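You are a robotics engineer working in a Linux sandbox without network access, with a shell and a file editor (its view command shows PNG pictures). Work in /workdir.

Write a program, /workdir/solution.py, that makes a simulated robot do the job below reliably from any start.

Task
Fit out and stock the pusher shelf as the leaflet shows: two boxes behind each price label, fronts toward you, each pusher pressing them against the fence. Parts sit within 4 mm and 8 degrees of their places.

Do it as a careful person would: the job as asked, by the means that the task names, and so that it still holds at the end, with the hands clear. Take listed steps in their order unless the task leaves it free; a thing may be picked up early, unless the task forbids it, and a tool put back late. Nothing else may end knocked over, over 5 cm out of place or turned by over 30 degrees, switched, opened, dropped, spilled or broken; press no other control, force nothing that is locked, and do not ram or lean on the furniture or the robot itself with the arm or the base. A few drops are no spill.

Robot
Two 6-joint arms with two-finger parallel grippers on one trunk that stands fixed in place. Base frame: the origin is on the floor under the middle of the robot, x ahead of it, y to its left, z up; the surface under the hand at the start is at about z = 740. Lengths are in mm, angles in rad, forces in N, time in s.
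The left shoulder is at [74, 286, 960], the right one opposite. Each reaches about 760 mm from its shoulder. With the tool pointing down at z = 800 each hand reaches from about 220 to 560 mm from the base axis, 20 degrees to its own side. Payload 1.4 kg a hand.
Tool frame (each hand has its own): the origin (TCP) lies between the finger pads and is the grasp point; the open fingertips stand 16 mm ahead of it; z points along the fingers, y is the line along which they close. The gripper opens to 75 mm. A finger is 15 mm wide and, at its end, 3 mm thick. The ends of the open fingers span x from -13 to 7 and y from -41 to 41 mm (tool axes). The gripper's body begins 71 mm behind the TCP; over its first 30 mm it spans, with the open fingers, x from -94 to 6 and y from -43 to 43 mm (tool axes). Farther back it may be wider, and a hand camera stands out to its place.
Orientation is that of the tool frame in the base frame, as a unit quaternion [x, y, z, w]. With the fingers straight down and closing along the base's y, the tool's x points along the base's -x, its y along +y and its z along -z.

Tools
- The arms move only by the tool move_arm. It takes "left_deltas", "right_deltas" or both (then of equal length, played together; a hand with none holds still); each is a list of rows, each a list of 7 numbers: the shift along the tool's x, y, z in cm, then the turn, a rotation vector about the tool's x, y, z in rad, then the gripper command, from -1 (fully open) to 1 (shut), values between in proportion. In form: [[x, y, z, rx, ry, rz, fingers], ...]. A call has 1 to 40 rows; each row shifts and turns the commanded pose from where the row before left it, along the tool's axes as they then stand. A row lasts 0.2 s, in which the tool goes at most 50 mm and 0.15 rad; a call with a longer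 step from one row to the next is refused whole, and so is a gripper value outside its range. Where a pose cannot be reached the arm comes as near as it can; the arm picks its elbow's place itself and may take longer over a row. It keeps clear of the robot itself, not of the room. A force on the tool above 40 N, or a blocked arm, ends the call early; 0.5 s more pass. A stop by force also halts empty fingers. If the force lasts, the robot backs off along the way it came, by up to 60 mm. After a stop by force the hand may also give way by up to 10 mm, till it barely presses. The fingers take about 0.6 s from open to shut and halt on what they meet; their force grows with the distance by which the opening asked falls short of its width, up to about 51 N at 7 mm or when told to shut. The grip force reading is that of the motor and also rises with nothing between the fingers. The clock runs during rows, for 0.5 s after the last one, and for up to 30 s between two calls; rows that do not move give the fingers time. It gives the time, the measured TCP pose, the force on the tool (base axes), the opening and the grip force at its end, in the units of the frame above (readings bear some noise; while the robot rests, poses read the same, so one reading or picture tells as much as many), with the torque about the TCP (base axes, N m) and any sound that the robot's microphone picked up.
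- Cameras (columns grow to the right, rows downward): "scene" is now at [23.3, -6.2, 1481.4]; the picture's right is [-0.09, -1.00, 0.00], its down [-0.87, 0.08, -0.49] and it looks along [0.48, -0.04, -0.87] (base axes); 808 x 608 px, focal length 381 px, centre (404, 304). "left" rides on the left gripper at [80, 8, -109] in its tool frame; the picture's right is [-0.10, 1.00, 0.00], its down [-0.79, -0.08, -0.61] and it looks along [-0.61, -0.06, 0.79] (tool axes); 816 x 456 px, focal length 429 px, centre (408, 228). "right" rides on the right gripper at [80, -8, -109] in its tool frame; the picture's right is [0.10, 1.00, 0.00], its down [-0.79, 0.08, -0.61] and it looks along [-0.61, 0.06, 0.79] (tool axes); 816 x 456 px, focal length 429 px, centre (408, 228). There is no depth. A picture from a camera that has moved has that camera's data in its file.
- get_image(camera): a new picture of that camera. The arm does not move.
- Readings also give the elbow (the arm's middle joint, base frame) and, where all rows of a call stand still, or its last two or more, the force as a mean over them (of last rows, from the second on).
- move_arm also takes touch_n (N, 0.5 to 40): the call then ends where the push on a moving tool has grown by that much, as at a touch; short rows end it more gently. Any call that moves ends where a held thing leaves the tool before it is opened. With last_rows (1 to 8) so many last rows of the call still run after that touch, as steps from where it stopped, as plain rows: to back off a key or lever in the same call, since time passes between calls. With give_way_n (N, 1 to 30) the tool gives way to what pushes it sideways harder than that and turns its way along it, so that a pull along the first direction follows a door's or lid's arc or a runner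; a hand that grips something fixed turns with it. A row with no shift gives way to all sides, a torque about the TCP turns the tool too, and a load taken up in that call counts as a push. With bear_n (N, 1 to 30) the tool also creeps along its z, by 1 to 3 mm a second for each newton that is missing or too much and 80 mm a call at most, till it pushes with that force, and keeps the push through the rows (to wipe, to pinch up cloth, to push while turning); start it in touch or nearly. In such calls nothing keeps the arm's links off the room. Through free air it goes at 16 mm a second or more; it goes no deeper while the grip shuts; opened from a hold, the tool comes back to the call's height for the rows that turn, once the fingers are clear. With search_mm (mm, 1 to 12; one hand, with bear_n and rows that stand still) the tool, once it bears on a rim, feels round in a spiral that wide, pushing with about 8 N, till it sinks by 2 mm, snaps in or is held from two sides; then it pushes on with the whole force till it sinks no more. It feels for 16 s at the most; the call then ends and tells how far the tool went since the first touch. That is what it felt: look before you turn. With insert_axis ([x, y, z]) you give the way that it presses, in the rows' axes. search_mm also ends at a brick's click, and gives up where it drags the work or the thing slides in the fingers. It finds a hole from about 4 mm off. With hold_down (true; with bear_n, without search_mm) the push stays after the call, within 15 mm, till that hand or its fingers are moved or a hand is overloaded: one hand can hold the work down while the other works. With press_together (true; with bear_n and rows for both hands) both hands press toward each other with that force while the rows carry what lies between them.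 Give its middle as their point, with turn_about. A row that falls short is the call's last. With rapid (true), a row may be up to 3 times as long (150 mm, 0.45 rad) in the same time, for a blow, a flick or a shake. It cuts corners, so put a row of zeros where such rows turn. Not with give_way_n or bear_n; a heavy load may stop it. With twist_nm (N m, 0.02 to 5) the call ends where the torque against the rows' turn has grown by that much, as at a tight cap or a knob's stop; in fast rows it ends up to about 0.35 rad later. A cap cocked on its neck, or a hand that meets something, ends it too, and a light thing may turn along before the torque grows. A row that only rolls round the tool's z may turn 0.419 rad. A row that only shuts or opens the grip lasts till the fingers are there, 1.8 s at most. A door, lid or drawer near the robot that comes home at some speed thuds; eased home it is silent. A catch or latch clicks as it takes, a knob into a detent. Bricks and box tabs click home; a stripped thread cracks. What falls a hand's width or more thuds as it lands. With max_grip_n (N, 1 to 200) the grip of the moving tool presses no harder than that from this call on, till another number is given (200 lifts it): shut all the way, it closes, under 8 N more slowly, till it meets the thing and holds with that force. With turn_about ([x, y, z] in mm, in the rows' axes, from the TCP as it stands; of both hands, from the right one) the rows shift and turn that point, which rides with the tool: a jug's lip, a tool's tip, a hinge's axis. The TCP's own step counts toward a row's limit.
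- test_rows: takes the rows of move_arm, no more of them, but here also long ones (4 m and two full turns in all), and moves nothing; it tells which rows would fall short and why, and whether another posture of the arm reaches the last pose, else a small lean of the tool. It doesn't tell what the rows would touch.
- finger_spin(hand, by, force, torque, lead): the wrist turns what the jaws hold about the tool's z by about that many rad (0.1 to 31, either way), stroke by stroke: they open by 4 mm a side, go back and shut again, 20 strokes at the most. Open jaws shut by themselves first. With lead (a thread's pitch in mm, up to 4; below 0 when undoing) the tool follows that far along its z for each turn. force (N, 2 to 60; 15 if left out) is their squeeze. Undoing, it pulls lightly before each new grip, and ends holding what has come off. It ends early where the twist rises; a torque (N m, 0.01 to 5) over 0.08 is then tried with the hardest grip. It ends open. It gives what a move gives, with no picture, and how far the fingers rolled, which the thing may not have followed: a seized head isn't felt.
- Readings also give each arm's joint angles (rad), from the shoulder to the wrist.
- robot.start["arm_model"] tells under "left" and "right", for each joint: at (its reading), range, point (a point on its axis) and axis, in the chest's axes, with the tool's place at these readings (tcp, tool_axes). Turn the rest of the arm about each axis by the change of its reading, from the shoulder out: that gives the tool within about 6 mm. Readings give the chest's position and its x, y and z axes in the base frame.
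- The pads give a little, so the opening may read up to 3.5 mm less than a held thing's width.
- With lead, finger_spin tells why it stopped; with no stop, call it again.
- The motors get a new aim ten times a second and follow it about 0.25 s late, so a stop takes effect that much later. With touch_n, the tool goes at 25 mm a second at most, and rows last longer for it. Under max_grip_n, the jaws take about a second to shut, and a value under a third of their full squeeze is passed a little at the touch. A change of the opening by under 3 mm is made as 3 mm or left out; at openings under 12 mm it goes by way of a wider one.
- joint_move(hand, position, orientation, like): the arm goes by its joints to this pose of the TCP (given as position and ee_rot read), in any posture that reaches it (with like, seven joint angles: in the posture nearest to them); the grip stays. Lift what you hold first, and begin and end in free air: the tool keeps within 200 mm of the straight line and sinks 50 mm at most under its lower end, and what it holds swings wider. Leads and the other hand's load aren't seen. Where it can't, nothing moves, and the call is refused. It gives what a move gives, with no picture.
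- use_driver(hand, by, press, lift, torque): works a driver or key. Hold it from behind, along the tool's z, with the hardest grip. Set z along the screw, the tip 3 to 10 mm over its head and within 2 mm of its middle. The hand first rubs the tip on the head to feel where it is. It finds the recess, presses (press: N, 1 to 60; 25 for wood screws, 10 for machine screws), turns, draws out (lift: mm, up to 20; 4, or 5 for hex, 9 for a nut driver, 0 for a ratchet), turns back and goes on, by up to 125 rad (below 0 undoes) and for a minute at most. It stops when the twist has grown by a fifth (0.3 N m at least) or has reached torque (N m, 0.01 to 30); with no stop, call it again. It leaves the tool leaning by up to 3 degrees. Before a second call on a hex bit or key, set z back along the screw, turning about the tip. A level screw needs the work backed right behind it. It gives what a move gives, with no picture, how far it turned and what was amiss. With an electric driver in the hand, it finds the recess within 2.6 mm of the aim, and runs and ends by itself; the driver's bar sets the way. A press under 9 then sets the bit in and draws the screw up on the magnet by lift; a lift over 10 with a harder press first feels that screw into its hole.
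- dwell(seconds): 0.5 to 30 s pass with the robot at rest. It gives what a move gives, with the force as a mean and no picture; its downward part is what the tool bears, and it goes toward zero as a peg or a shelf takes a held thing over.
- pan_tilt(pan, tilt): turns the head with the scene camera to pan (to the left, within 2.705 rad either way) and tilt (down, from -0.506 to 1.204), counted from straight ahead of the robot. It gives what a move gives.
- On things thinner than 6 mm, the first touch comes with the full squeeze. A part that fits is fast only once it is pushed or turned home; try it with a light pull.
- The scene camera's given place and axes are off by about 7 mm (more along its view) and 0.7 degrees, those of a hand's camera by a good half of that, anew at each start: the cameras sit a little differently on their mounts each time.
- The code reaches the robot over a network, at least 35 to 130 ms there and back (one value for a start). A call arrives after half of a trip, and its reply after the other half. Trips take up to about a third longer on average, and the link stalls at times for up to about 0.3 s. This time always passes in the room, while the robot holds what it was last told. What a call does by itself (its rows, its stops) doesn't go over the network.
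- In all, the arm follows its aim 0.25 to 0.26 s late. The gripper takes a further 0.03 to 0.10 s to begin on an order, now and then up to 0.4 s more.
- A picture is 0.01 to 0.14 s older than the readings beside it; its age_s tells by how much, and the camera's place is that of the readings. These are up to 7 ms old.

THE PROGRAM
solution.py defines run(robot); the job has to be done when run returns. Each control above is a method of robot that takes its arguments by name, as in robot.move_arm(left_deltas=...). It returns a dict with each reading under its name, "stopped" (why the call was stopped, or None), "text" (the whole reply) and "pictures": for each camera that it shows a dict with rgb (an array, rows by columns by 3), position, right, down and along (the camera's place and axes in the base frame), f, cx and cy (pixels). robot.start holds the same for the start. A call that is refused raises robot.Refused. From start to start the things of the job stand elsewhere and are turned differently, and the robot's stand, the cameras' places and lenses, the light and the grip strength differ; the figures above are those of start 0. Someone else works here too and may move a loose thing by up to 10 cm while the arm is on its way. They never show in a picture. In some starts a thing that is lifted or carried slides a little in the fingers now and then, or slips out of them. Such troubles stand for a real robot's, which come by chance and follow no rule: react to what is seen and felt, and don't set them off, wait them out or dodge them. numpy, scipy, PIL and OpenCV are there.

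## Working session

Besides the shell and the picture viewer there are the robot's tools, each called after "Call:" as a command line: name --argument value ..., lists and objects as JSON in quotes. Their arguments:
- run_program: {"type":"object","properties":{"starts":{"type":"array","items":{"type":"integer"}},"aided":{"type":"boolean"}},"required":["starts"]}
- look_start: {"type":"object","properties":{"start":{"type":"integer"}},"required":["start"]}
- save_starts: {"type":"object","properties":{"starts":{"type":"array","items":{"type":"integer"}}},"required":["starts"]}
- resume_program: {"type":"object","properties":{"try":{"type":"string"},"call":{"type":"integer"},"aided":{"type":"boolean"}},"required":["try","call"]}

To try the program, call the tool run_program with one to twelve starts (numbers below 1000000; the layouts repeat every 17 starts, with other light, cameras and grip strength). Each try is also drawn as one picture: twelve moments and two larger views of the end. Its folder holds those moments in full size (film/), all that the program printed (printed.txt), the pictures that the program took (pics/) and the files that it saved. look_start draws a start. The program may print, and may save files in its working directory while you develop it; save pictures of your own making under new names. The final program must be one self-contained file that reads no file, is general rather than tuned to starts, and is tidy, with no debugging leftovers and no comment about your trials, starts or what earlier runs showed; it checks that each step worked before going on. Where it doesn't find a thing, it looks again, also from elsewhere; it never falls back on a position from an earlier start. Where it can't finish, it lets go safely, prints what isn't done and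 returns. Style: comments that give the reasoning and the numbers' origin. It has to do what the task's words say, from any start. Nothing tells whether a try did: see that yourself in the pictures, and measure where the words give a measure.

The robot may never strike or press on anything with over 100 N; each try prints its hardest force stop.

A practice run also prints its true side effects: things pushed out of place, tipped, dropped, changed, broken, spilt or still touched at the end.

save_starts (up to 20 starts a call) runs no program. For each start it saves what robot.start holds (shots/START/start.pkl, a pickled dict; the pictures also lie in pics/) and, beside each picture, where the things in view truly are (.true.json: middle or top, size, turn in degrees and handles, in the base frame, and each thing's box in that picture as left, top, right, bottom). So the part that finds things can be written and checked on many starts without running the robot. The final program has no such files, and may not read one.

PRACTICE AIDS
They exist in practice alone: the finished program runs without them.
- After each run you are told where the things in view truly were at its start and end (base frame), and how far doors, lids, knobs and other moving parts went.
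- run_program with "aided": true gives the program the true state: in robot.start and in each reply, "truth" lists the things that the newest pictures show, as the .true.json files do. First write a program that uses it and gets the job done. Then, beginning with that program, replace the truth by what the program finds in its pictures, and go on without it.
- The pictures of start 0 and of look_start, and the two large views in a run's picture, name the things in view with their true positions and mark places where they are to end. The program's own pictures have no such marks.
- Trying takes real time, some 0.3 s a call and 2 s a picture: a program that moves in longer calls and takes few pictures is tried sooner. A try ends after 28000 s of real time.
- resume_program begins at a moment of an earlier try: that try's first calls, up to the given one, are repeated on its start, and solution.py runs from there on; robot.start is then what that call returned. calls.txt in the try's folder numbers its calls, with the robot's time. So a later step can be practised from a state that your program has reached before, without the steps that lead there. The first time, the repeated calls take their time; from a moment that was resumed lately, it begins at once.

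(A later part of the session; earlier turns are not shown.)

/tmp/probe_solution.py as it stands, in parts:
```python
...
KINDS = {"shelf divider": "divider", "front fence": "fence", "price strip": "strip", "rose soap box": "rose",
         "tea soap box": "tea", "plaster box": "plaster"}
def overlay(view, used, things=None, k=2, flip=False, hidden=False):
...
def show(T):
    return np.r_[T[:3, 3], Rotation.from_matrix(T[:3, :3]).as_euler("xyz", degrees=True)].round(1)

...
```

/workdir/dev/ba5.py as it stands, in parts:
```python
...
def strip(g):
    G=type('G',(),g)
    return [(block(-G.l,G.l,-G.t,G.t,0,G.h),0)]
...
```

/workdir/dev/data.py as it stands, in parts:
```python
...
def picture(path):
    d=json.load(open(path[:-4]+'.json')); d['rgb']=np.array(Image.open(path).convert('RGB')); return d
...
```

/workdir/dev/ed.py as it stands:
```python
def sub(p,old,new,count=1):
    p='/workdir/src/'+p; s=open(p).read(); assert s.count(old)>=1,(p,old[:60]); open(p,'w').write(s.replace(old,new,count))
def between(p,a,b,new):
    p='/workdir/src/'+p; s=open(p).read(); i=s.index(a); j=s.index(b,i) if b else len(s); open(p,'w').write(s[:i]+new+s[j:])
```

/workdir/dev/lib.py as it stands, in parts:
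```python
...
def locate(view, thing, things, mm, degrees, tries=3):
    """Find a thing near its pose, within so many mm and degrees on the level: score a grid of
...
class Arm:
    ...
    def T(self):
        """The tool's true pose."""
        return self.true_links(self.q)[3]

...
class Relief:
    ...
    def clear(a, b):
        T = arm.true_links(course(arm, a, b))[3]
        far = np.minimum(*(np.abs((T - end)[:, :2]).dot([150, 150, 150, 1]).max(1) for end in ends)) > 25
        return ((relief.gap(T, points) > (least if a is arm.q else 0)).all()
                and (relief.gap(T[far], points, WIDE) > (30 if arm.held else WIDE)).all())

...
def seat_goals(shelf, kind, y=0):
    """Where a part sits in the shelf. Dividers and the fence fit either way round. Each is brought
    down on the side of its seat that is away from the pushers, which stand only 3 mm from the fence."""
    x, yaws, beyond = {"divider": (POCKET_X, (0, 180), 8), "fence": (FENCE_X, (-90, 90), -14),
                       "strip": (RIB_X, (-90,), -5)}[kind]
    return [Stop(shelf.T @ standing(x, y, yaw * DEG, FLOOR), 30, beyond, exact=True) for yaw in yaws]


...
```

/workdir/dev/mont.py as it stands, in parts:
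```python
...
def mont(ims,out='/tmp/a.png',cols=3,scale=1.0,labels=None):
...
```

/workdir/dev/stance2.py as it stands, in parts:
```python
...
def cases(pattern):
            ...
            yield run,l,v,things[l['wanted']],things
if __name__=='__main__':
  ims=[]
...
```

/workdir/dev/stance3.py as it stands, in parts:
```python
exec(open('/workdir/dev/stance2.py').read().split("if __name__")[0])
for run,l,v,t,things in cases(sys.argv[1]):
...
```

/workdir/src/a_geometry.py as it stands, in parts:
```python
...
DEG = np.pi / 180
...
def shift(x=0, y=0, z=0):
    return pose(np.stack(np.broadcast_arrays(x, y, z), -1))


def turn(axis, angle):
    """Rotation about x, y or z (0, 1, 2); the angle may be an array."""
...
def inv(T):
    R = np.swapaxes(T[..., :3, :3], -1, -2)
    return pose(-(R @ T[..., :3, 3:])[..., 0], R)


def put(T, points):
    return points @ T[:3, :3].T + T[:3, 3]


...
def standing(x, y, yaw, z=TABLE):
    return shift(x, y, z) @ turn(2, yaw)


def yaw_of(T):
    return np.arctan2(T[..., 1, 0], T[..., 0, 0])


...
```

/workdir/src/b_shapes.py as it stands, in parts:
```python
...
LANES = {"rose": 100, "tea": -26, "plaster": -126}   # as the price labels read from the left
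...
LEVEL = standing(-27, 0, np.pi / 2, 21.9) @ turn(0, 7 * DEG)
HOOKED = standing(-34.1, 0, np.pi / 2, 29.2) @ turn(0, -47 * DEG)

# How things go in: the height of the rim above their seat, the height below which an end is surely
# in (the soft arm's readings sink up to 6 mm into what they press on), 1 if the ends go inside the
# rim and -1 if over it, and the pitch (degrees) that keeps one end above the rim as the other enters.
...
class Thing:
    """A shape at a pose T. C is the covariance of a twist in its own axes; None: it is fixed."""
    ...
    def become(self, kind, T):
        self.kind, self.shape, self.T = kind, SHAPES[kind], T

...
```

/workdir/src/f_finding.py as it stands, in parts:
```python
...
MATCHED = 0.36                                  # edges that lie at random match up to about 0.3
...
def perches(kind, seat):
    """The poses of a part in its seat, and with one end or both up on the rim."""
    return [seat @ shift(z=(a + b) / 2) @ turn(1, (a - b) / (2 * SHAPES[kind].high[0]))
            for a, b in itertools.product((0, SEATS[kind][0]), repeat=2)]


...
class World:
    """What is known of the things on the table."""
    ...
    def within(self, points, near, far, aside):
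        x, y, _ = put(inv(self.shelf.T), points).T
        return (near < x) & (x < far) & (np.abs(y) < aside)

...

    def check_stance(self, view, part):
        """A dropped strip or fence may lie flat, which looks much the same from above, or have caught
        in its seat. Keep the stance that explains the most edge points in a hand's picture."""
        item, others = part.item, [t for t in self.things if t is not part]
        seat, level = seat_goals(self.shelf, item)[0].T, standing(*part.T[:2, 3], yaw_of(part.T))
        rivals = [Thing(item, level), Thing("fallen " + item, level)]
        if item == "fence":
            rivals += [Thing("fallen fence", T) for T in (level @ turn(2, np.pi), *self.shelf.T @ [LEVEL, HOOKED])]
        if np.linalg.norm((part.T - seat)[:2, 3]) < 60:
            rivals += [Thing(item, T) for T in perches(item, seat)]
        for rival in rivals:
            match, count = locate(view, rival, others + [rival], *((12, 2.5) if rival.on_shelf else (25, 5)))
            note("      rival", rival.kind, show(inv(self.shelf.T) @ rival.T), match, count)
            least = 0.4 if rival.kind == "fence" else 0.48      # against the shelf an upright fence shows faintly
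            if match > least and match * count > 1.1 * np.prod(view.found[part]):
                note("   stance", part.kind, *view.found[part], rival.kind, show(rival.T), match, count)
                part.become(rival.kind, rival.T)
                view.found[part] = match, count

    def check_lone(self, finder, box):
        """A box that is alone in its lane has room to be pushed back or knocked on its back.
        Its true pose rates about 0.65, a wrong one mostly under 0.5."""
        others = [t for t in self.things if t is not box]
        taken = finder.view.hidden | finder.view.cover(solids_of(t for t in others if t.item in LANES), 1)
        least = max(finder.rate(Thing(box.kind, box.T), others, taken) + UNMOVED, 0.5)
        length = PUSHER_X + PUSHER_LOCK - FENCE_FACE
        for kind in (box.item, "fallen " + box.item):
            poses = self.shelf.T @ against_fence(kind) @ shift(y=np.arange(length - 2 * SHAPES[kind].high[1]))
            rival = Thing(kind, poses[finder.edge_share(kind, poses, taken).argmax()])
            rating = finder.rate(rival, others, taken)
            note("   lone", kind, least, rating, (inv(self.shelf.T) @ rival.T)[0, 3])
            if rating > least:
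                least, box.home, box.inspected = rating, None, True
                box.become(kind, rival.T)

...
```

Call:
run_program --starts '[0,2,4,14]' --aided true

```text
start 0: the program ran to its end; ended at 429 s after 214 calls; force stops 0; side effects: none; picture: runs/079_start0/film.png
truly, at the start (base frame, mm): shelf divider middle [461.0, -290.0, 773.0], turned -95.0 degrees; shelf divider middle [360.0, -353.0, 773.0], turned -80.0 degrees; shelf divider middle [430.0, -412.0, 773.0], turned -87.0 degrees; shelf divider middle [427.0, -508.0, 773.0], turned -80.0 degrees; front fence middle [381.0, -72.0, 763.0], turned -89.0 degrees; rose soap box middle [302.0, 168.0, 781.0], turned -88.0 degrees; rose soap box middle [491.0, 240.0, 781.0], turned -101.0 degrees; tea soap box middle [377.0, 250.0, 781.0], turned -82.0 degrees; tea soap box middle [641.0, 254.0, 781.0], turned 92.0 degrees; plaster box middle [431.0, 363.0, 785.0], turned -84.0 degrees; plaster box middle [555.0, 397.0, 785.0], turned -116.0 degrees; price strip middle [314.0, -143.0, 755.0], turned -95.0 degrees; left pusher middle [456.0, 50.0, 788.0], slid to -0.0 (shut 0.0, open 135.0); right pusher middle [456.0, -176.0, 788.0], slid to -0.0 (shut 0.0, open 135.0); middle pusher middle [456.0, -76.0, 788.0], slid to -0.0 (shut 0.0, open 135.0)
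truly, at the end (base frame, mm): shelf divider middle [461.0, -290.0, 773.0], turned -95.0 degrees; shelf divider middle [360.0, -353.0, 773.0], turned -80.0 degrees; shelf divider middle [430.0, -412.0, 773.0], turned -87.0 degrees; shelf divider middle [427.0, -508.0, 773.0], turned -80.0 degrees; front fence middle [439.0, -50.0, 783.0], turned -90.0 degrees; rose soap box middle [302.0, 168.0, 781.0], turned -88.0 degrees; rose soap box middle [491.0, 240.0, 781.0], turned -101.0 degrees; tea soap box middle [377.0, 250.0, 781.0], turned -82.0 degrees; tea soap box middle [641.0, 254.0, 781.0], turned 92.0 degrees; plaster box middle [431.0, 363.0, 785.0], turned -84.0 degrees; plaster box middle [555.0, 397.0, 785.0], turned -116.0 degrees; price strip middle [314.0, -143.0, 755.0], turned -95.0 degrees
truly, parts that move: left pusher slides from 0 (shut) to 135 (open) mm: -0 at the start, -0 to -0 on the way, -0 at the end; right pusher slides from 0 (shut) to 135 (open) mm: -0 at the start, -0 to -0 on the way, -0 at the end; middle pusher slides from 0 (shut) to 135 (open) mm: -0 at the start, -0 to -0 on the way, -0 at the end
drop 117 back-slot fence: the fence has slipped out of the fingers
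  -> [([-17.0, 0.0, 43.0], -90.0, 13)]
looking round: not found standing on the table: fence
given up [([-17.0, 0.0, 43.0], -90.0, 13)]
real 318 cpu 135 calls 214

start 2: the program ran to its end; ended at 502 s after 244 calls; force stops 0; side effects: none; picture: runs/079_start2/film.png
truly, at the start (base frame, mm): shelf divider middle [433.0, -164.0, 773.0], turned -87.0 degrees; shelf divider middle [300.0, -256.0, 773.0], turned -102.0 degrees; shelf divider middle [502.0, -287.0, 773.0], turned -92.0 degrees; shelf divider middle [508.0, -402.0, 773.0], turned -114.0 degrees; front fence middle [296.0, 124.0, 763.0], turned -87.0 degrees; rose soap box middle [269.0, 379.0, 781.0], turned -89.0 degrees; rose soap box middle [441.0, 330.0, 781.0], turned -83.0 degrees; tea soap box middle [359.0, 316.0, 781.0], turned -88.0 degrees; tea soap box middle [553.0, 352.0, 781.0], turned -92.0 degrees; plaster box middle [362.0, 482.0, 785.0], turned -91.0 degrees; plaster box middle [485.0, 474.0, 785.0], turned -94.0 degrees; price strip middle [235.0, -26.0, 755.0], turned -89.0 degrees; left pusher middle [406.0, 150.0, 788.0], slid to -0.0 (shut 0.0, open 135.0); right pusher middle [406.0, -76.0, 788.0], slid to -0.0 (shut 0.0, open 135.0); middle pusher middle [406.0, 24.0, 788.0], slid to -0.0 (shut 0.0, open 135.0)
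truly, at the end (base frame, mm): shelf divider middle [433.0, -164.0, 773.0], turned -87.0 degrees; shelf divider middle [300.0, -256.0, 773.0], turned -102.0 degrees; shelf divider middle [502.0, -287.0, 773.0], turned -92.0 degrees; shelf divider middle [508.0, -402.0, 773.0], turned -114.0 degrees; front fence middle [389.0, 49.0, 769.0], turned -90.0 degrees; rose soap box middle [269.0, 379.0, 781.0], turned -89.0 degrees; rose soap box middle [441.0, 330.0, 781.0], turned -83.0 degrees; tea soap box middle [359.0, 316.0, 781.0], turned -88.0 degrees; tea soap box middle [553.0, 352.0, 781.0], turned -92.0 degrees; plaster box middle [362.0, 482.0, 785.0], turned -91.0 degrees; plaster box middle [485.0, 474.0, 785.0], turned -94.0 degrees; price strip middle [235.0, -26.0, 755.0], turned -89.0 degrees; left pusher middle [422.0, 150.0, 788.0], slid to 16.1 (shut 0.0, open 135.0)
truly, parts that move: left pusher slides from 0 (shut) to 135 (open) mm: -0 at the start, -0 to 16.7 on the way, 16.1 at the end; right pusher slides from 0 (shut) to 135 (open) mm: -0 at the start, -0 to 16.6 on the way, 16.1 at the end; middle pusher slides from 0 (shut) to 135 (open) mm: -0 at the start, -0 to 16.7 on the way, 16.1 at the end
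drop 123 back-rib fence: the fence has slipped out of the fingers
  -> [([-24.0, -1.0, 44.0], -90.0, 33)]
   seen 136 [('fence', [-42.0, -3.0, -0.0, 0.0, 0.0, -90.0])]
fence: the fence is not where it was
   seen 156 [('fence', [-42.0, 2.0, -0.0, -0.0, 0.0, -90.0])]
fence: the fingers missed
looking round: not found standing on the table: fence
given up [([-17.0, -1.0, 29.0], -90.0, 89)]
real 365 cpu 166 calls 244

start 4: the program ran to its end; ended at 382 s after 215 calls; force stops 1, the hardest at 40 N; side effects: none; picture: runs/079_start4/film.png
truly, at the start (base frame, mm): shelf divider middle [497.0, -237.0, 773.0], turned -86.0 degrees; shelf divider middle [379.0, -295.0, 773.0], turned -85.0 degrees; shelf divider middle [375.0, -359.0, 773.0], turned -76.0 degrees; shelf divider middle [570.0, -402.0, 773.0], turned -102.0 degrees; front fence middle [356.0, -29.0, 763.0], turned -86.0 degrees; rose soap box middle [310.0, 300.0, 781.0], turned -89.0 degrees; rose soap box middle [507.0, 260.0, 781.0], turned -97.0 degrees; tea soap box middle [429.0, 261.0, 781.0], turned -77.0 degrees; tea soap box middle [601.0, 355.0, 781.0], turned -77.0 degrees; plaster box middle [436.0, 406.0, 785.0], turned -96.0 degrees; plaster box middle [518.0, 384.0, 785.0], turned -62.0 degrees; price strip middle [288.0, 6.0, 755.0], turned -94.0 degrees; left pusher middle [456.0, 100.0, 788.0], slid to -0.0 (shut 0.0, open 135.0); right pusher middle [456.0, -126.0, 788.0], slid to -0.0 (shut 0.0, open 135.0); middle pusher middle [456.0, -26.0, 788.0], slid to -0.0 (shut 0.0, open 135.0); leaflet middle [763.0, 36.0, 873.0], turned -91.0 degrees
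truly, at the end (base frame, mm): shelf divider middle [497.0, -237.0, 773.0], turned -86.0 degrees; shelf divider middle [379.0, -295.0, 773.0], turned -85.0 degrees; shelf divider middle [375.0, -359.0, 773.0], turned -76.0 degrees; shelf divider middle [570.0, -402.0, 773.0], turned -102.0 degrees; front fence middle [390.0, -11.0, 763.0], turned -91.0 degrees; rose soap box middle [310.0, 300.0, 781.0], turned -89.0 degrees; rose soap box middle [507.0, 260.0, 781.0], turned -97.0 degrees; tea soap box middle [429.0, 261.0, 781.0], turned -77.0 degrees; tea soap box middle [601.0, 355.0, 781.0], turned -77.0 degrees; plaster box middle [436.0, 406.0, 785.0], turned -96.0 degrees; plaster box middle [518.0, 384.0, 785.0], turned -62.0 degrees; price strip middle [288.0, 6.0, 755.0], turned -94.0 degrees
truly, parts that move: left pusher slides from 0 (shut) to 135 (open) mm: -0 at the start, -0 to 9.7 on the way, -0 at the end; right pusher slides from 0 (shut) to 135 (open) mm: -0 at the start, -0 to 6.6 on the way, -0 at the end; middle pusher slides from 0 (shut) to 135 (open) mm: -0 at the start, -0 to -0 on the way, -0 at the end
drop 118 fwd-slot fence: the fence has slipped out of the fingers
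  -> [([-19.0, 0.0, 33.0], -90.0, 0)]
   seen 131 [('fence', [-20.0, 0.0, 10.0, 0.0, 0.0, -90.0])]
fence: the fingers met something
   seen 157 [('fence', [-20.0, 0.0, 10.0, 0.0, -0.0, -90.0])]
fence: stopped in row 2 (left hand): the force on the tool passed its limit at 40 N (the readings are from after the stop); the commanded pose is now the measured one
   seen 173 [('fence', [-20.0, 0.0, 10.0, 0.0, 0.0, -90.0])]
drop 204 on-front fence: the way leads out of reach
given up [([-66.0, -11.0, 23.0], -91.0, 0)]
real 303 cpu 132 calls 215

start 14: the program ran to its end; ended at 632 s after 352 calls; force stops 0; side effects: none; picture: runs/079_start14/film.png
truly, at the start (base frame, mm): shelf divider middle [436.0, -138.0, 773.0], turned -87.0 degrees; shelf divider middle [428.0, -197.0, 773.0], turned -76.0 degrees; shelf divider middle [395.0, -262.0, 773.0], turned -94.0 degrees; shelf divider middle [448.0, -340.0, 773.0], turned -114.0 degrees; front fence middle [367.0, 89.0, 763.0], turned -94.0 degrees; rose soap box middle [356.0, 361.0, 781.0], turned -95.0 degrees; rose soap box middle [497.0, 391.0, 781.0], turned -86.0 degrees; tea soap box middle [420.0, 367.0, 781.0], turned -90.0 degrees; tea soap box middle [663.0, 441.0, 781.0], turned 104.0 degrees; plaster box middle [420.0, 527.0, 785.0], turned 150.0 degrees; plaster box middle [519.0, 520.0, 785.0], turned -117.0 degrees; price strip middle [286.0, 44.0, 755.0], turned 91.0 degrees; right pusher middle [456.0, -26.0, 788.0], slid to -0.0 (shut 0.0, open 135.0); middle pusher middle [456.0, 74.0, 788.0], slid to -0.0 (shut 0.0, open 135.0); left pusher middle [456.0, 200.0, 788.0], slid to -0.0 (shut 0.0, open 135.0)
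truly, at the end (base frame, mm): shelf divider middle [436.0, -138.0, 773.0], turned -87.0 degrees; shelf divider middle [428.0, -197.0, 773.0], turned -76.0 degrees; shelf divider middle [395.0, -262.0, 773.0], turned -94.0 degrees; shelf divider middle [448.0, -340.0, 773.0], turned -114.0 degrees; front fence middle [432.0, 98.0, 784.0], turned -90.0 degrees; rose soap box middle [356.0, 361.0, 781.0], turned -95.0 degrees; rose soap box middle [497.0, 391.0, 781.0], turned -86.0 degrees; tea soap box middle [420.0, 367.0, 781.0], turned -90.0 degrees; tea soap box middle [663.0, 441.0, 781.0], turned 104.0 degrees; plaster box middle [420.0, 527.0, 785.0], turned 150.0 degrees; plaster box middle [519.0, 520.0, 785.0], turned -117.0 degrees; price strip middle [286.0, 44.0, 755.0], turned 91.0 degrees; left pusher middle [456.0, 200.0, 788.0], slid to -0.0 (shut 0.0, open 135.0)
truly, parts that move: right pusher slides from 0 (shut) to 135 (open) mm: -0 at the start, -0 to 23.5 on the way, -0 at the end; middle pusher slides from 0 (shut) to 135 (open) mm: -0 at the start, -0 to 24 on the way, -0 at the end; left pusher slides from 0 (shut) to 135 (open) mm: -0 at the start, -0 to 24.6 on the way, -0 at the end
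drop 126 on-front fence: the fence has slipped out of the fingers
  -> [([-64.0, 2.0, 23.0], 90.0, 0)]
   seen 139 [('fence', [-64.0, 2.0, -0.0, -0.0, -0.0, 90.0])]
drop 174 back-slot fence: the fence has slipped out of the fingers
  -> [([-18.0, 0.0, 43.0], -90.0, 14)]
   seen 194 [('fence', [-44.0, 20.0, 10.0, 0.0, 0.0, -90.0])]
fence: the fingers missed
   seen 221 [('fence', [-44.0, 18.0, 10.0, 0.0, 0.0, -90.0])]
fence: the fingers met something
   seen 247 [('fence', [-20.0, 1.0, 10.0, 0.0, 0.0, -90.0])]
drop 276 back-rib fence: the fence has slipped out of the fingers
  -> [([-24.0, -1.0, 44.0], -90.0, 33)]
   seen 290 [('fence', [-42.0, 1.0, -0.0, 0.0, 0.0, -90.0])]
fence: the fence is not where it was
   seen 306 [('fence', [-42.0, 1.0, 0.0, 0.0, 0.0, -90.0])]
fence: the fingers met something
   seen 330 [('fence', [-42.0, 1.0, -0.0, 0.0, 0.0, -90.0])]
fence: the fingers met something
given up [([-24.0, -2.0, 44.0], -90.0, 33)]
real 458 cpu 219 calls 352
```

```bash
cd /workdir; cat > /tmp/e.py <<'EOF'
exec(open('dev/ed.py').read())
sub('b_shapes.py', """HOOKED = standing(-34.1, 0, np.pi / 2, 29.2) @ turn(0, -47 * DEG)
""", """HOOKED = standing(-34.1, 0, np.pi / 2, 29.2) @ turn(0, -47 * DEG)
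# Tipped the other way it leans on the pushers, with its foot anywhere between its slot and the rib.
LEANING = [shift(-11.8, 0, 65) @ turn(1, lean * DEG) @ standing(0, 0, np.pi / 2, -46) for lean in (14, 23, 33)]
""")
between('f_finding.py', "    def check_stance(self, view, part):", "    def check_lone(", '''    def check_stance(self, view, part):
        """A dropped strip or fence may lie flat, which looks much the same from above, or have caught
        on the shelf. Keep the possible stance that explains the most edge points in a hand's picture."""
        def beside_shelf(thing):
            return not self.within(thing.T[:3, 3], -50, 167, 179)

        item, others = part.item, [t for t in self.things if t is not part]
        seat, level = seat_goals(self.shelf, item)[0].T, standing(*part.T[:2, 3], yaw_of(part.T))
        rivals = [Thing(item, level), Thing("fallen " + item, level)]
        if item == "fence":
            rivals += [Thing("fallen fence", level @ turn(2, np.pi))]
        if np.linalg.norm((part.T - seat)[:2, 3]) < 80:
            rivals += [Thing(item, T) for T in perches(item, seat)]
            if item == "fence":
                rivals += [Thing("fallen fence", self.shelf.T @ T) for T in (LEVEL, HOOKED)]
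                rivals += [Thing("fence", self.shelf.T @ T) for T in LEANING]
        most = np.prod(view.found[part]) * beside_shelf(part)
        for rival in rivals:
            match, count = locate(view, rival, others + [rival], *((12, 2.5) if rival.on_shelf else (25, 5)))
            note("      rival", rival.kind, show(inv(self.shelf.T) @ rival.T), match, count)
            least = 0.4 if rival.kind == "fence" else 0.48      # against the shelf an upright fence shows faintly
            if match > least and match * count > 1.1 * most and (rival.on_shelf or beside_shelf(rival)):
                note("   stance", part.kind, *view.found[part], rival.kind, show(rival.T), match, count)
                part.become(rival.kind, rival.T)
                view.found[part], most = (match, count), match * count

''')
EOF
python3 /tmp/e.py; dev/build.sh dev/log.py dev/placefence.py; grep -n "def standing" -A6 src/a_geometry.py; cat dev/feet.py | head -20; for r in runs/*; do [ -f $r/looks.pkl ] && grep -q "fence has slipped" $r/printed.txt && echo -n "$r "; done
cat > dev/stance4.py <<'EOF'
exec(open('/workdir/dev/stance2.py').read().split("if __name__")[0])
R=[]
def note(*a):
    if a[0].strip()=='rival': R.append(a[2:])
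for pat in sys.argv[1:]:
  last=None;n=0
  for run,l,v,t,things in cases(pat):
    shelf=things[0]
    tr=[u for u in l['truth'] or [] if KINDS.get(u['name'])=='fence']
    if not tr: continue
    c=put(inv(l['frame']@shelf.T),np.array(tr[0]['centre']))
    if c[0]<-90: continue
    key=(run,round(c[0]),tr[0]['tilt']); n=n+1 if key==last else 0; last=key
    if n>3: continue
    w=World.__new__(World); w.shelf,w.leaflet=things[:2]; w.pushers=dict(zip(LANES,things[2:5])); w.parts=things[5:]
    b=l['before'][l['wanted']]; t.become(b[0],b[1])
    v.found={t:locate(v,t,things,25,10)}; f0=v.found[t]; R.clear()
    w.check_stance(v,t)
    M=inv(shelf.T)@t.T; mid=put(M,(t.shape.low+t.shape.high)/2); tilt=np.degrees(np.arccos(M[2,2])) if t.kind=='fence' else 97-show(M)[3]
    ok=np.abs(mid-c).max()<5 and abs(tilt-tr[0]['tilt'])<12
    print(run[-11:],l['call'],'ok ' if ok else 'BAD' if v.found[t][0]>MATCHED else 'no ',c.round(),tr[0]['tilt'],'->',mid.round(),round(tilt),f"{f0[0]:.2f}/{f0[0]*f0[1]:.0f} |",' '.join(f"{m*100:2.0f}/{m*k:3.0f}" for _,m,k in R),flush=True)
EOF
export OMP_NUM_THREADS=1; (python3 dev/stance4.py 'runs/079_start0' 'runs/079_start2' 'runs/079_start4' 'runs/077*' > /tmp/s1.txt 2>&1 & python3 dev/stance4.py 'runs/079_start14' 'runs/075*' 'runs/076*' > /tmp/s2.txt 2>&1; wait); cat /tmp/s1.txt /tmp/s2.txt
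```

```text
85:def standing(x, y, yaw, z=TABLE):
86-    return shift(x, y, z) @ turn(2, yaw)
87-
88-
89-def yaw_of(T):
90-    return np.arctan2(T[..., 1, 0], T[..., 0, 0])
91-
exec(open('/workdir/dev/data.py').read())
def looks(run):
    f=open(run+'/looks.pkl','rb'); L=[]
    try:
        while 1: L.append(pickle.load(f))
    except EOFError: pass
    return L
def cases(pattern):
    for run in sorted(glob.glob(pattern)):
        pics=sorted([p for p in glob.glob(run+'/pics/*.png') if not p.split('/')[-1].startswith('000')],key=lambda p:int(p.split('/')[-1].split('_')[0]))
        for l in looks(run):
            if l['wanted'] is None or not l['before'][l['wanted']][0].startswith('fallen'): continue
            things=[Thing(b[0],T) for b,T in zip(l['before'],l['after'])]
            v=View(picture(pics[l['pic']-1])); v.T=l['T']
            v.hidden=v.cover([put(v.T@inv(l['arm']['mount']@twist(l['arm']['x'][18:])),s) for s in hand_solids(l['arm']['opening'])[:8]],4)
            yield run,l['call'],v,things[l['wanted']],things
if __name__=='__main__':
    tiles=[]
    for run,call,v,t,things in cases('runs/034_*'):
        long,half,top=t.shape.high; eye=put(inv(t.T),v.T[:3,3]); side=np.sign(eye[1])
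runs/026_start96 runs/027_start107 runs/058_start0 runs/058_start13 runs/058_start2 runs/058_start6 runs/058_start7 runs/058_start9 runs/059_start0 runs/059_start14 runs/059_start2 runs/059_start6 runs/059_start7 runs/059_start9 runs/079_start0 runs/079_start14 runs/079_start2 runs/079_start4 /079_start0 73 ok  [-75. -22.  23.] 0 -> [-75. -22.  23.] 0 0.23/59 | 49/210 24/ 62 19/ 70 18/ 38 26/ 78 28/ 83 30/104 30/111 34/109 26/ 91 23/ 75 22/ 68
/079_start0 136 no  [-17.   0.  43.] 13 -> [-44.  -0.  33.] 0 0.30/124 | 28/106 36/ 50 15/ 44 29/ 98 23/ 81 26/ 91 28/118 27/104 31/ 94 38/147 34/129 27/ 94
/079_start0 140 no  [-17.   0.  43.] 13 -> [-51.   8.  33.] 0 0.24/126 | 27/ 88 28/ 78 26/ 89 20/ 71 26/111 26/114 27/144 40/204 29/106 37/148 34/167 31/123
/079_start0 143 no  [-17.   0.  43.] 13 -> [-61.   2.  33.] 0 0.19/117 | 24/140 14/ 21 24/ 78 22/ 98 23/106 24/105 31/163 20/110 22/ 95 37/153 31/151 26/112
/079_start2 136 ok  [-24.  -1.  44.] 33 -> [-26.   0.  46.] 23 0.38/125 | 32/121 43/ 73 22/ 79 30/ 89 28/ 87 27/ 83 30/117 37/148 32/104 27/103 43/164 47/179
/079_start2 156 ok  [-24.  -1.  44.] 33 -> [-26.  -0.  46.] 23 0.34/111 | 39/126 44/ 72 21/ 76 25/ 68 27/ 78 24/ 67 25/ 84 34/131 31/102 31/113 45/162 46/172
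/079_start2 183 BAD [-17.  -1.  29.] 89 -> [-39.   4.  23.] 0 0.37/96 | 36/ 92 30/ 24 27/ 41 28/ 90 32/106 32/105 25/100 32/132 25/ 82 26/100 24/ 93 28/110
/079_start2 186 no  [-17.  -1.  29.] 89 -> [-51.   6.  23.] 0 0.20/107 | 31/163 19/ 34 23/ 88 27/114 25/109 28/120 24/121 38/204 23/ 95 17/ 86 22/106 21/ 99
/079_start2 189 no  [-17.  -1.  29.] 89 -> [-46.  -2.  23.] 0 0.25/128 | 26/131 43/ 79 34/109 18/ 72 23/111 17/ 87 22/115 31/148 23/ 90 18/ 93 23/120 21/115
/079_start4 131 ok  [-19.   0.  33.] 0 -> [-19.   0.  33.] 0 0.58/197 | 24/ 85 20/  4 42/ 76 58/195 41/148 38/144 35/150 32/117 35/ 91 31/129 30/123 27/109
/079_start4 157 ok  [-19.   0.  33.] 0 -> [-20.   0.  33.] 0 0.54/178 | 26/ 83 20/  5 39/ 81 54/178 35/132 37/138 30/130 31/120 34/103 25/108 20/ 89 23/104
/079_start4 173 ok  [-19.   0.  33.] 0 -> [-20.   0.  33.] 0 0.56/192 | 28/ 84 57/ 44 40/ 79 56/191 37/142 38/147 30/112 29/107 38/108 29/125 24/102 21/ 93
77_start249 69 no  [-40.  -1.  29.] 87 -> [-63. -10.   7.] 97 0.23/87 | 17/102 24/ 99 22/ 77  8/ 26 11/ 41 11/ 44 11/ 53 19/ 96 19/ 81 12/ 54 15/ 66 13/ 58
77_start249 73 no  [-40.  -1.  29.] 87 -> [-42.  12.   7.] 97 0.17/38 | 19/ 83 19/ 52 15/ 64 25/ 73 26/ 71 23/ 72 25/ 91 25/100 20/ 47 25/ 79 20/ 65 22/ 52
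77_start249 98 no  [-49.   0.  20.] 144 -> [-46.  16.  31.] 90 0.13/55 | 10/ 21 23/ 58  6/ 10  5/ 17  7/ 23  5/ 18  5/ 21  5/ 21  3/ 12  5/ 18  3/ 10  3/ 10
079_start14 69 ok  [-89. -11.  23.] 0 -> [-89. -11.  23.] 0 0.60/257 | 60/257 32/ 95 21/ 90 24/ 43 33/ 85 33/ 86 30/ 89 39/143 37/106 33/101 35/102 23/ 63
079_start14 139 ok  [-64.   2.  23.] 0 -> [-64.   2.  23.] 0 0.42/173 | 59/246 12/ 23 38/ 92 29/ 67 35/111 34/104 30/108 40/162 37/120 33/119 33/111 26/ 79
079_start14 188 ok  [-18.   0.  43.] 14 -> [-18.  -0.  43.] 14 0.37/161 | 23/ 92  8/  2 14/ 30 30/102 28/ 97 28/105 33/141 33/130 34/114 51/192 39/144 33/115
079_start14 191 ok  [-18.   0.  43.] 14 -> [-19.   0.  43.] 14 0.33/179 | 26/ 92 17/ 45 18/ 43 27/106 32/144 30/134 36/193 32/158 35/127 51/262 39/193 36/164
079_start14 194 ok  [-18.   0.  43.] 14 -> [-18.  -1.  43.] 14 0.31/167 | 31/165 38/ 81 17/ 19 23/ 81 27/126 31/145 35/184 30/165 34/145 51/237 33/167 32/137
079_start14 221 ok  [-17.   0.  43.] 13 -> [-18.  -0.  43.] 14 0.37/157 | 28/107  9/  3 14/ 23 34/115 31/102 29/ 98 39/155 37/146 35/109 53/171 39/144 32/108
079_start14 247 ok  [-19.   0.  33.] 0 -> [-20.   1.  33.] 0 0.57/183 | 34/128 26/ 11 54/112 63/202 43/154 43/155 43/177 29/113 33/102 25/ 99 22/ 90 29/125
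079_start14 290 ok  [-24.  -1.  44.] 33 -> [-26.  -1.  46.] 23 0.41/173 | 42/176 29/ 25 24/ 84 30/ 97 29/ 96 31/104 27/113 32/132 38/125 27/112 43/174 44/181
079_start14 306 ok  [-24.  -1.  44.] 33 -> [-26.  -1.  46.] 23 0.38/143 | 38/143 39/ 64 25/ 90 27/ 82 31/ 99 27/ 87 28/115 35/145 37/125 29/114 42/168 43/172
079_start14 330 ok  [-24.  -2.  44.] 33 -> [-26.  -2.  46.] 23 0.42/172 | 40/162 29/ 32 18/ 38 27/ 88 30/100 30/ 99 27/114 31/130 42/141 28/115 42/175 44/184
75_start238 71 no  [-45.   8.  29.] 86 -> [-36.  35.   7.] 97 0.14/28 |  9/ 27 19/ 33 20/ 78 19/ 53 21/ 65 20/ 61 17/ 64 13/ 51 17/ 58 21/ 71 21/ 82 18/ 70
75_start238 104 no  [-45.   8.  29.] 86 -> [-44. -19.  31.] 90 0.13/77 | 16/ 75 14/ 37 31/ 16 11/ 48 12/ 51 11/ 52 10/ 56  7/ 39 10/ 47  9/ 47  8/ 31  6/ 33
75_start238 107 no  [-45.   8.  29.] 86 -> [-42.  15.  30.] 90 0.18/59 | 18/ 24 16/ 11 30/ 17 17/ 42 10/ 29 12/ 30 13/ 42 16/ 51 14/ 35 13/ 41 12/ 34 12/ 32
75_start238 138 no  [-45.   8.  29.] 86 -> [-16. -17.  27.] 90 0.13/48 | 15/ 40 12/  4 19/  4  9/ 40 10/ 47  8/ 33  7/ 40  2/  9  5/ 20  7/ 38  6/ 34  6/ 36
76_start238 71 no  [-45.   8.  29.] 86 -> [-36.  12.   7.] 97 0.13/24 | 13/ 37 17/ 28 17/ 61 18/ 52 18/ 59 17/ 53 19/ 66 15/ 61 14/ 47 18/ 57 22/ 82 19/ 70
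76_start238 99 no  [-49.   7.  20.] 144 -> [-47.  -6.  31.] 90 0.07/40 | 10/ 31  8/ 20 13/ 12  7/ 30  7/ 31  7/ 34  5/ 28  5/ 27  7/ 32  5/ 20  4/ 20  2/ 10
```

```bash
cd /workdir; cat > /tmp/v.py <<'EOF'
exec(open('/workdir/dev/stance2.py').read().split("if __name__")[0])
ims=[]
for pat,calls,k in (('runs/079_start0',(136,140,143),0),('runs/079_start2',(136,),2)):
  for run,l,v,t,things in cases(pat):
    if l['call'] in calls:
        r=Thing('fence',things[0].T@LEANING[k]); others=[u for u in things if u is not t]
        ims.append(overlay(v,[r],others+[r],k=1,flip=True) if l['call']!=136 else v.rgb[::-1,::-1].copy())
mont(ims,cols=2)
EOF
python3 /tmp/v.py
```

```text
(no output)
```

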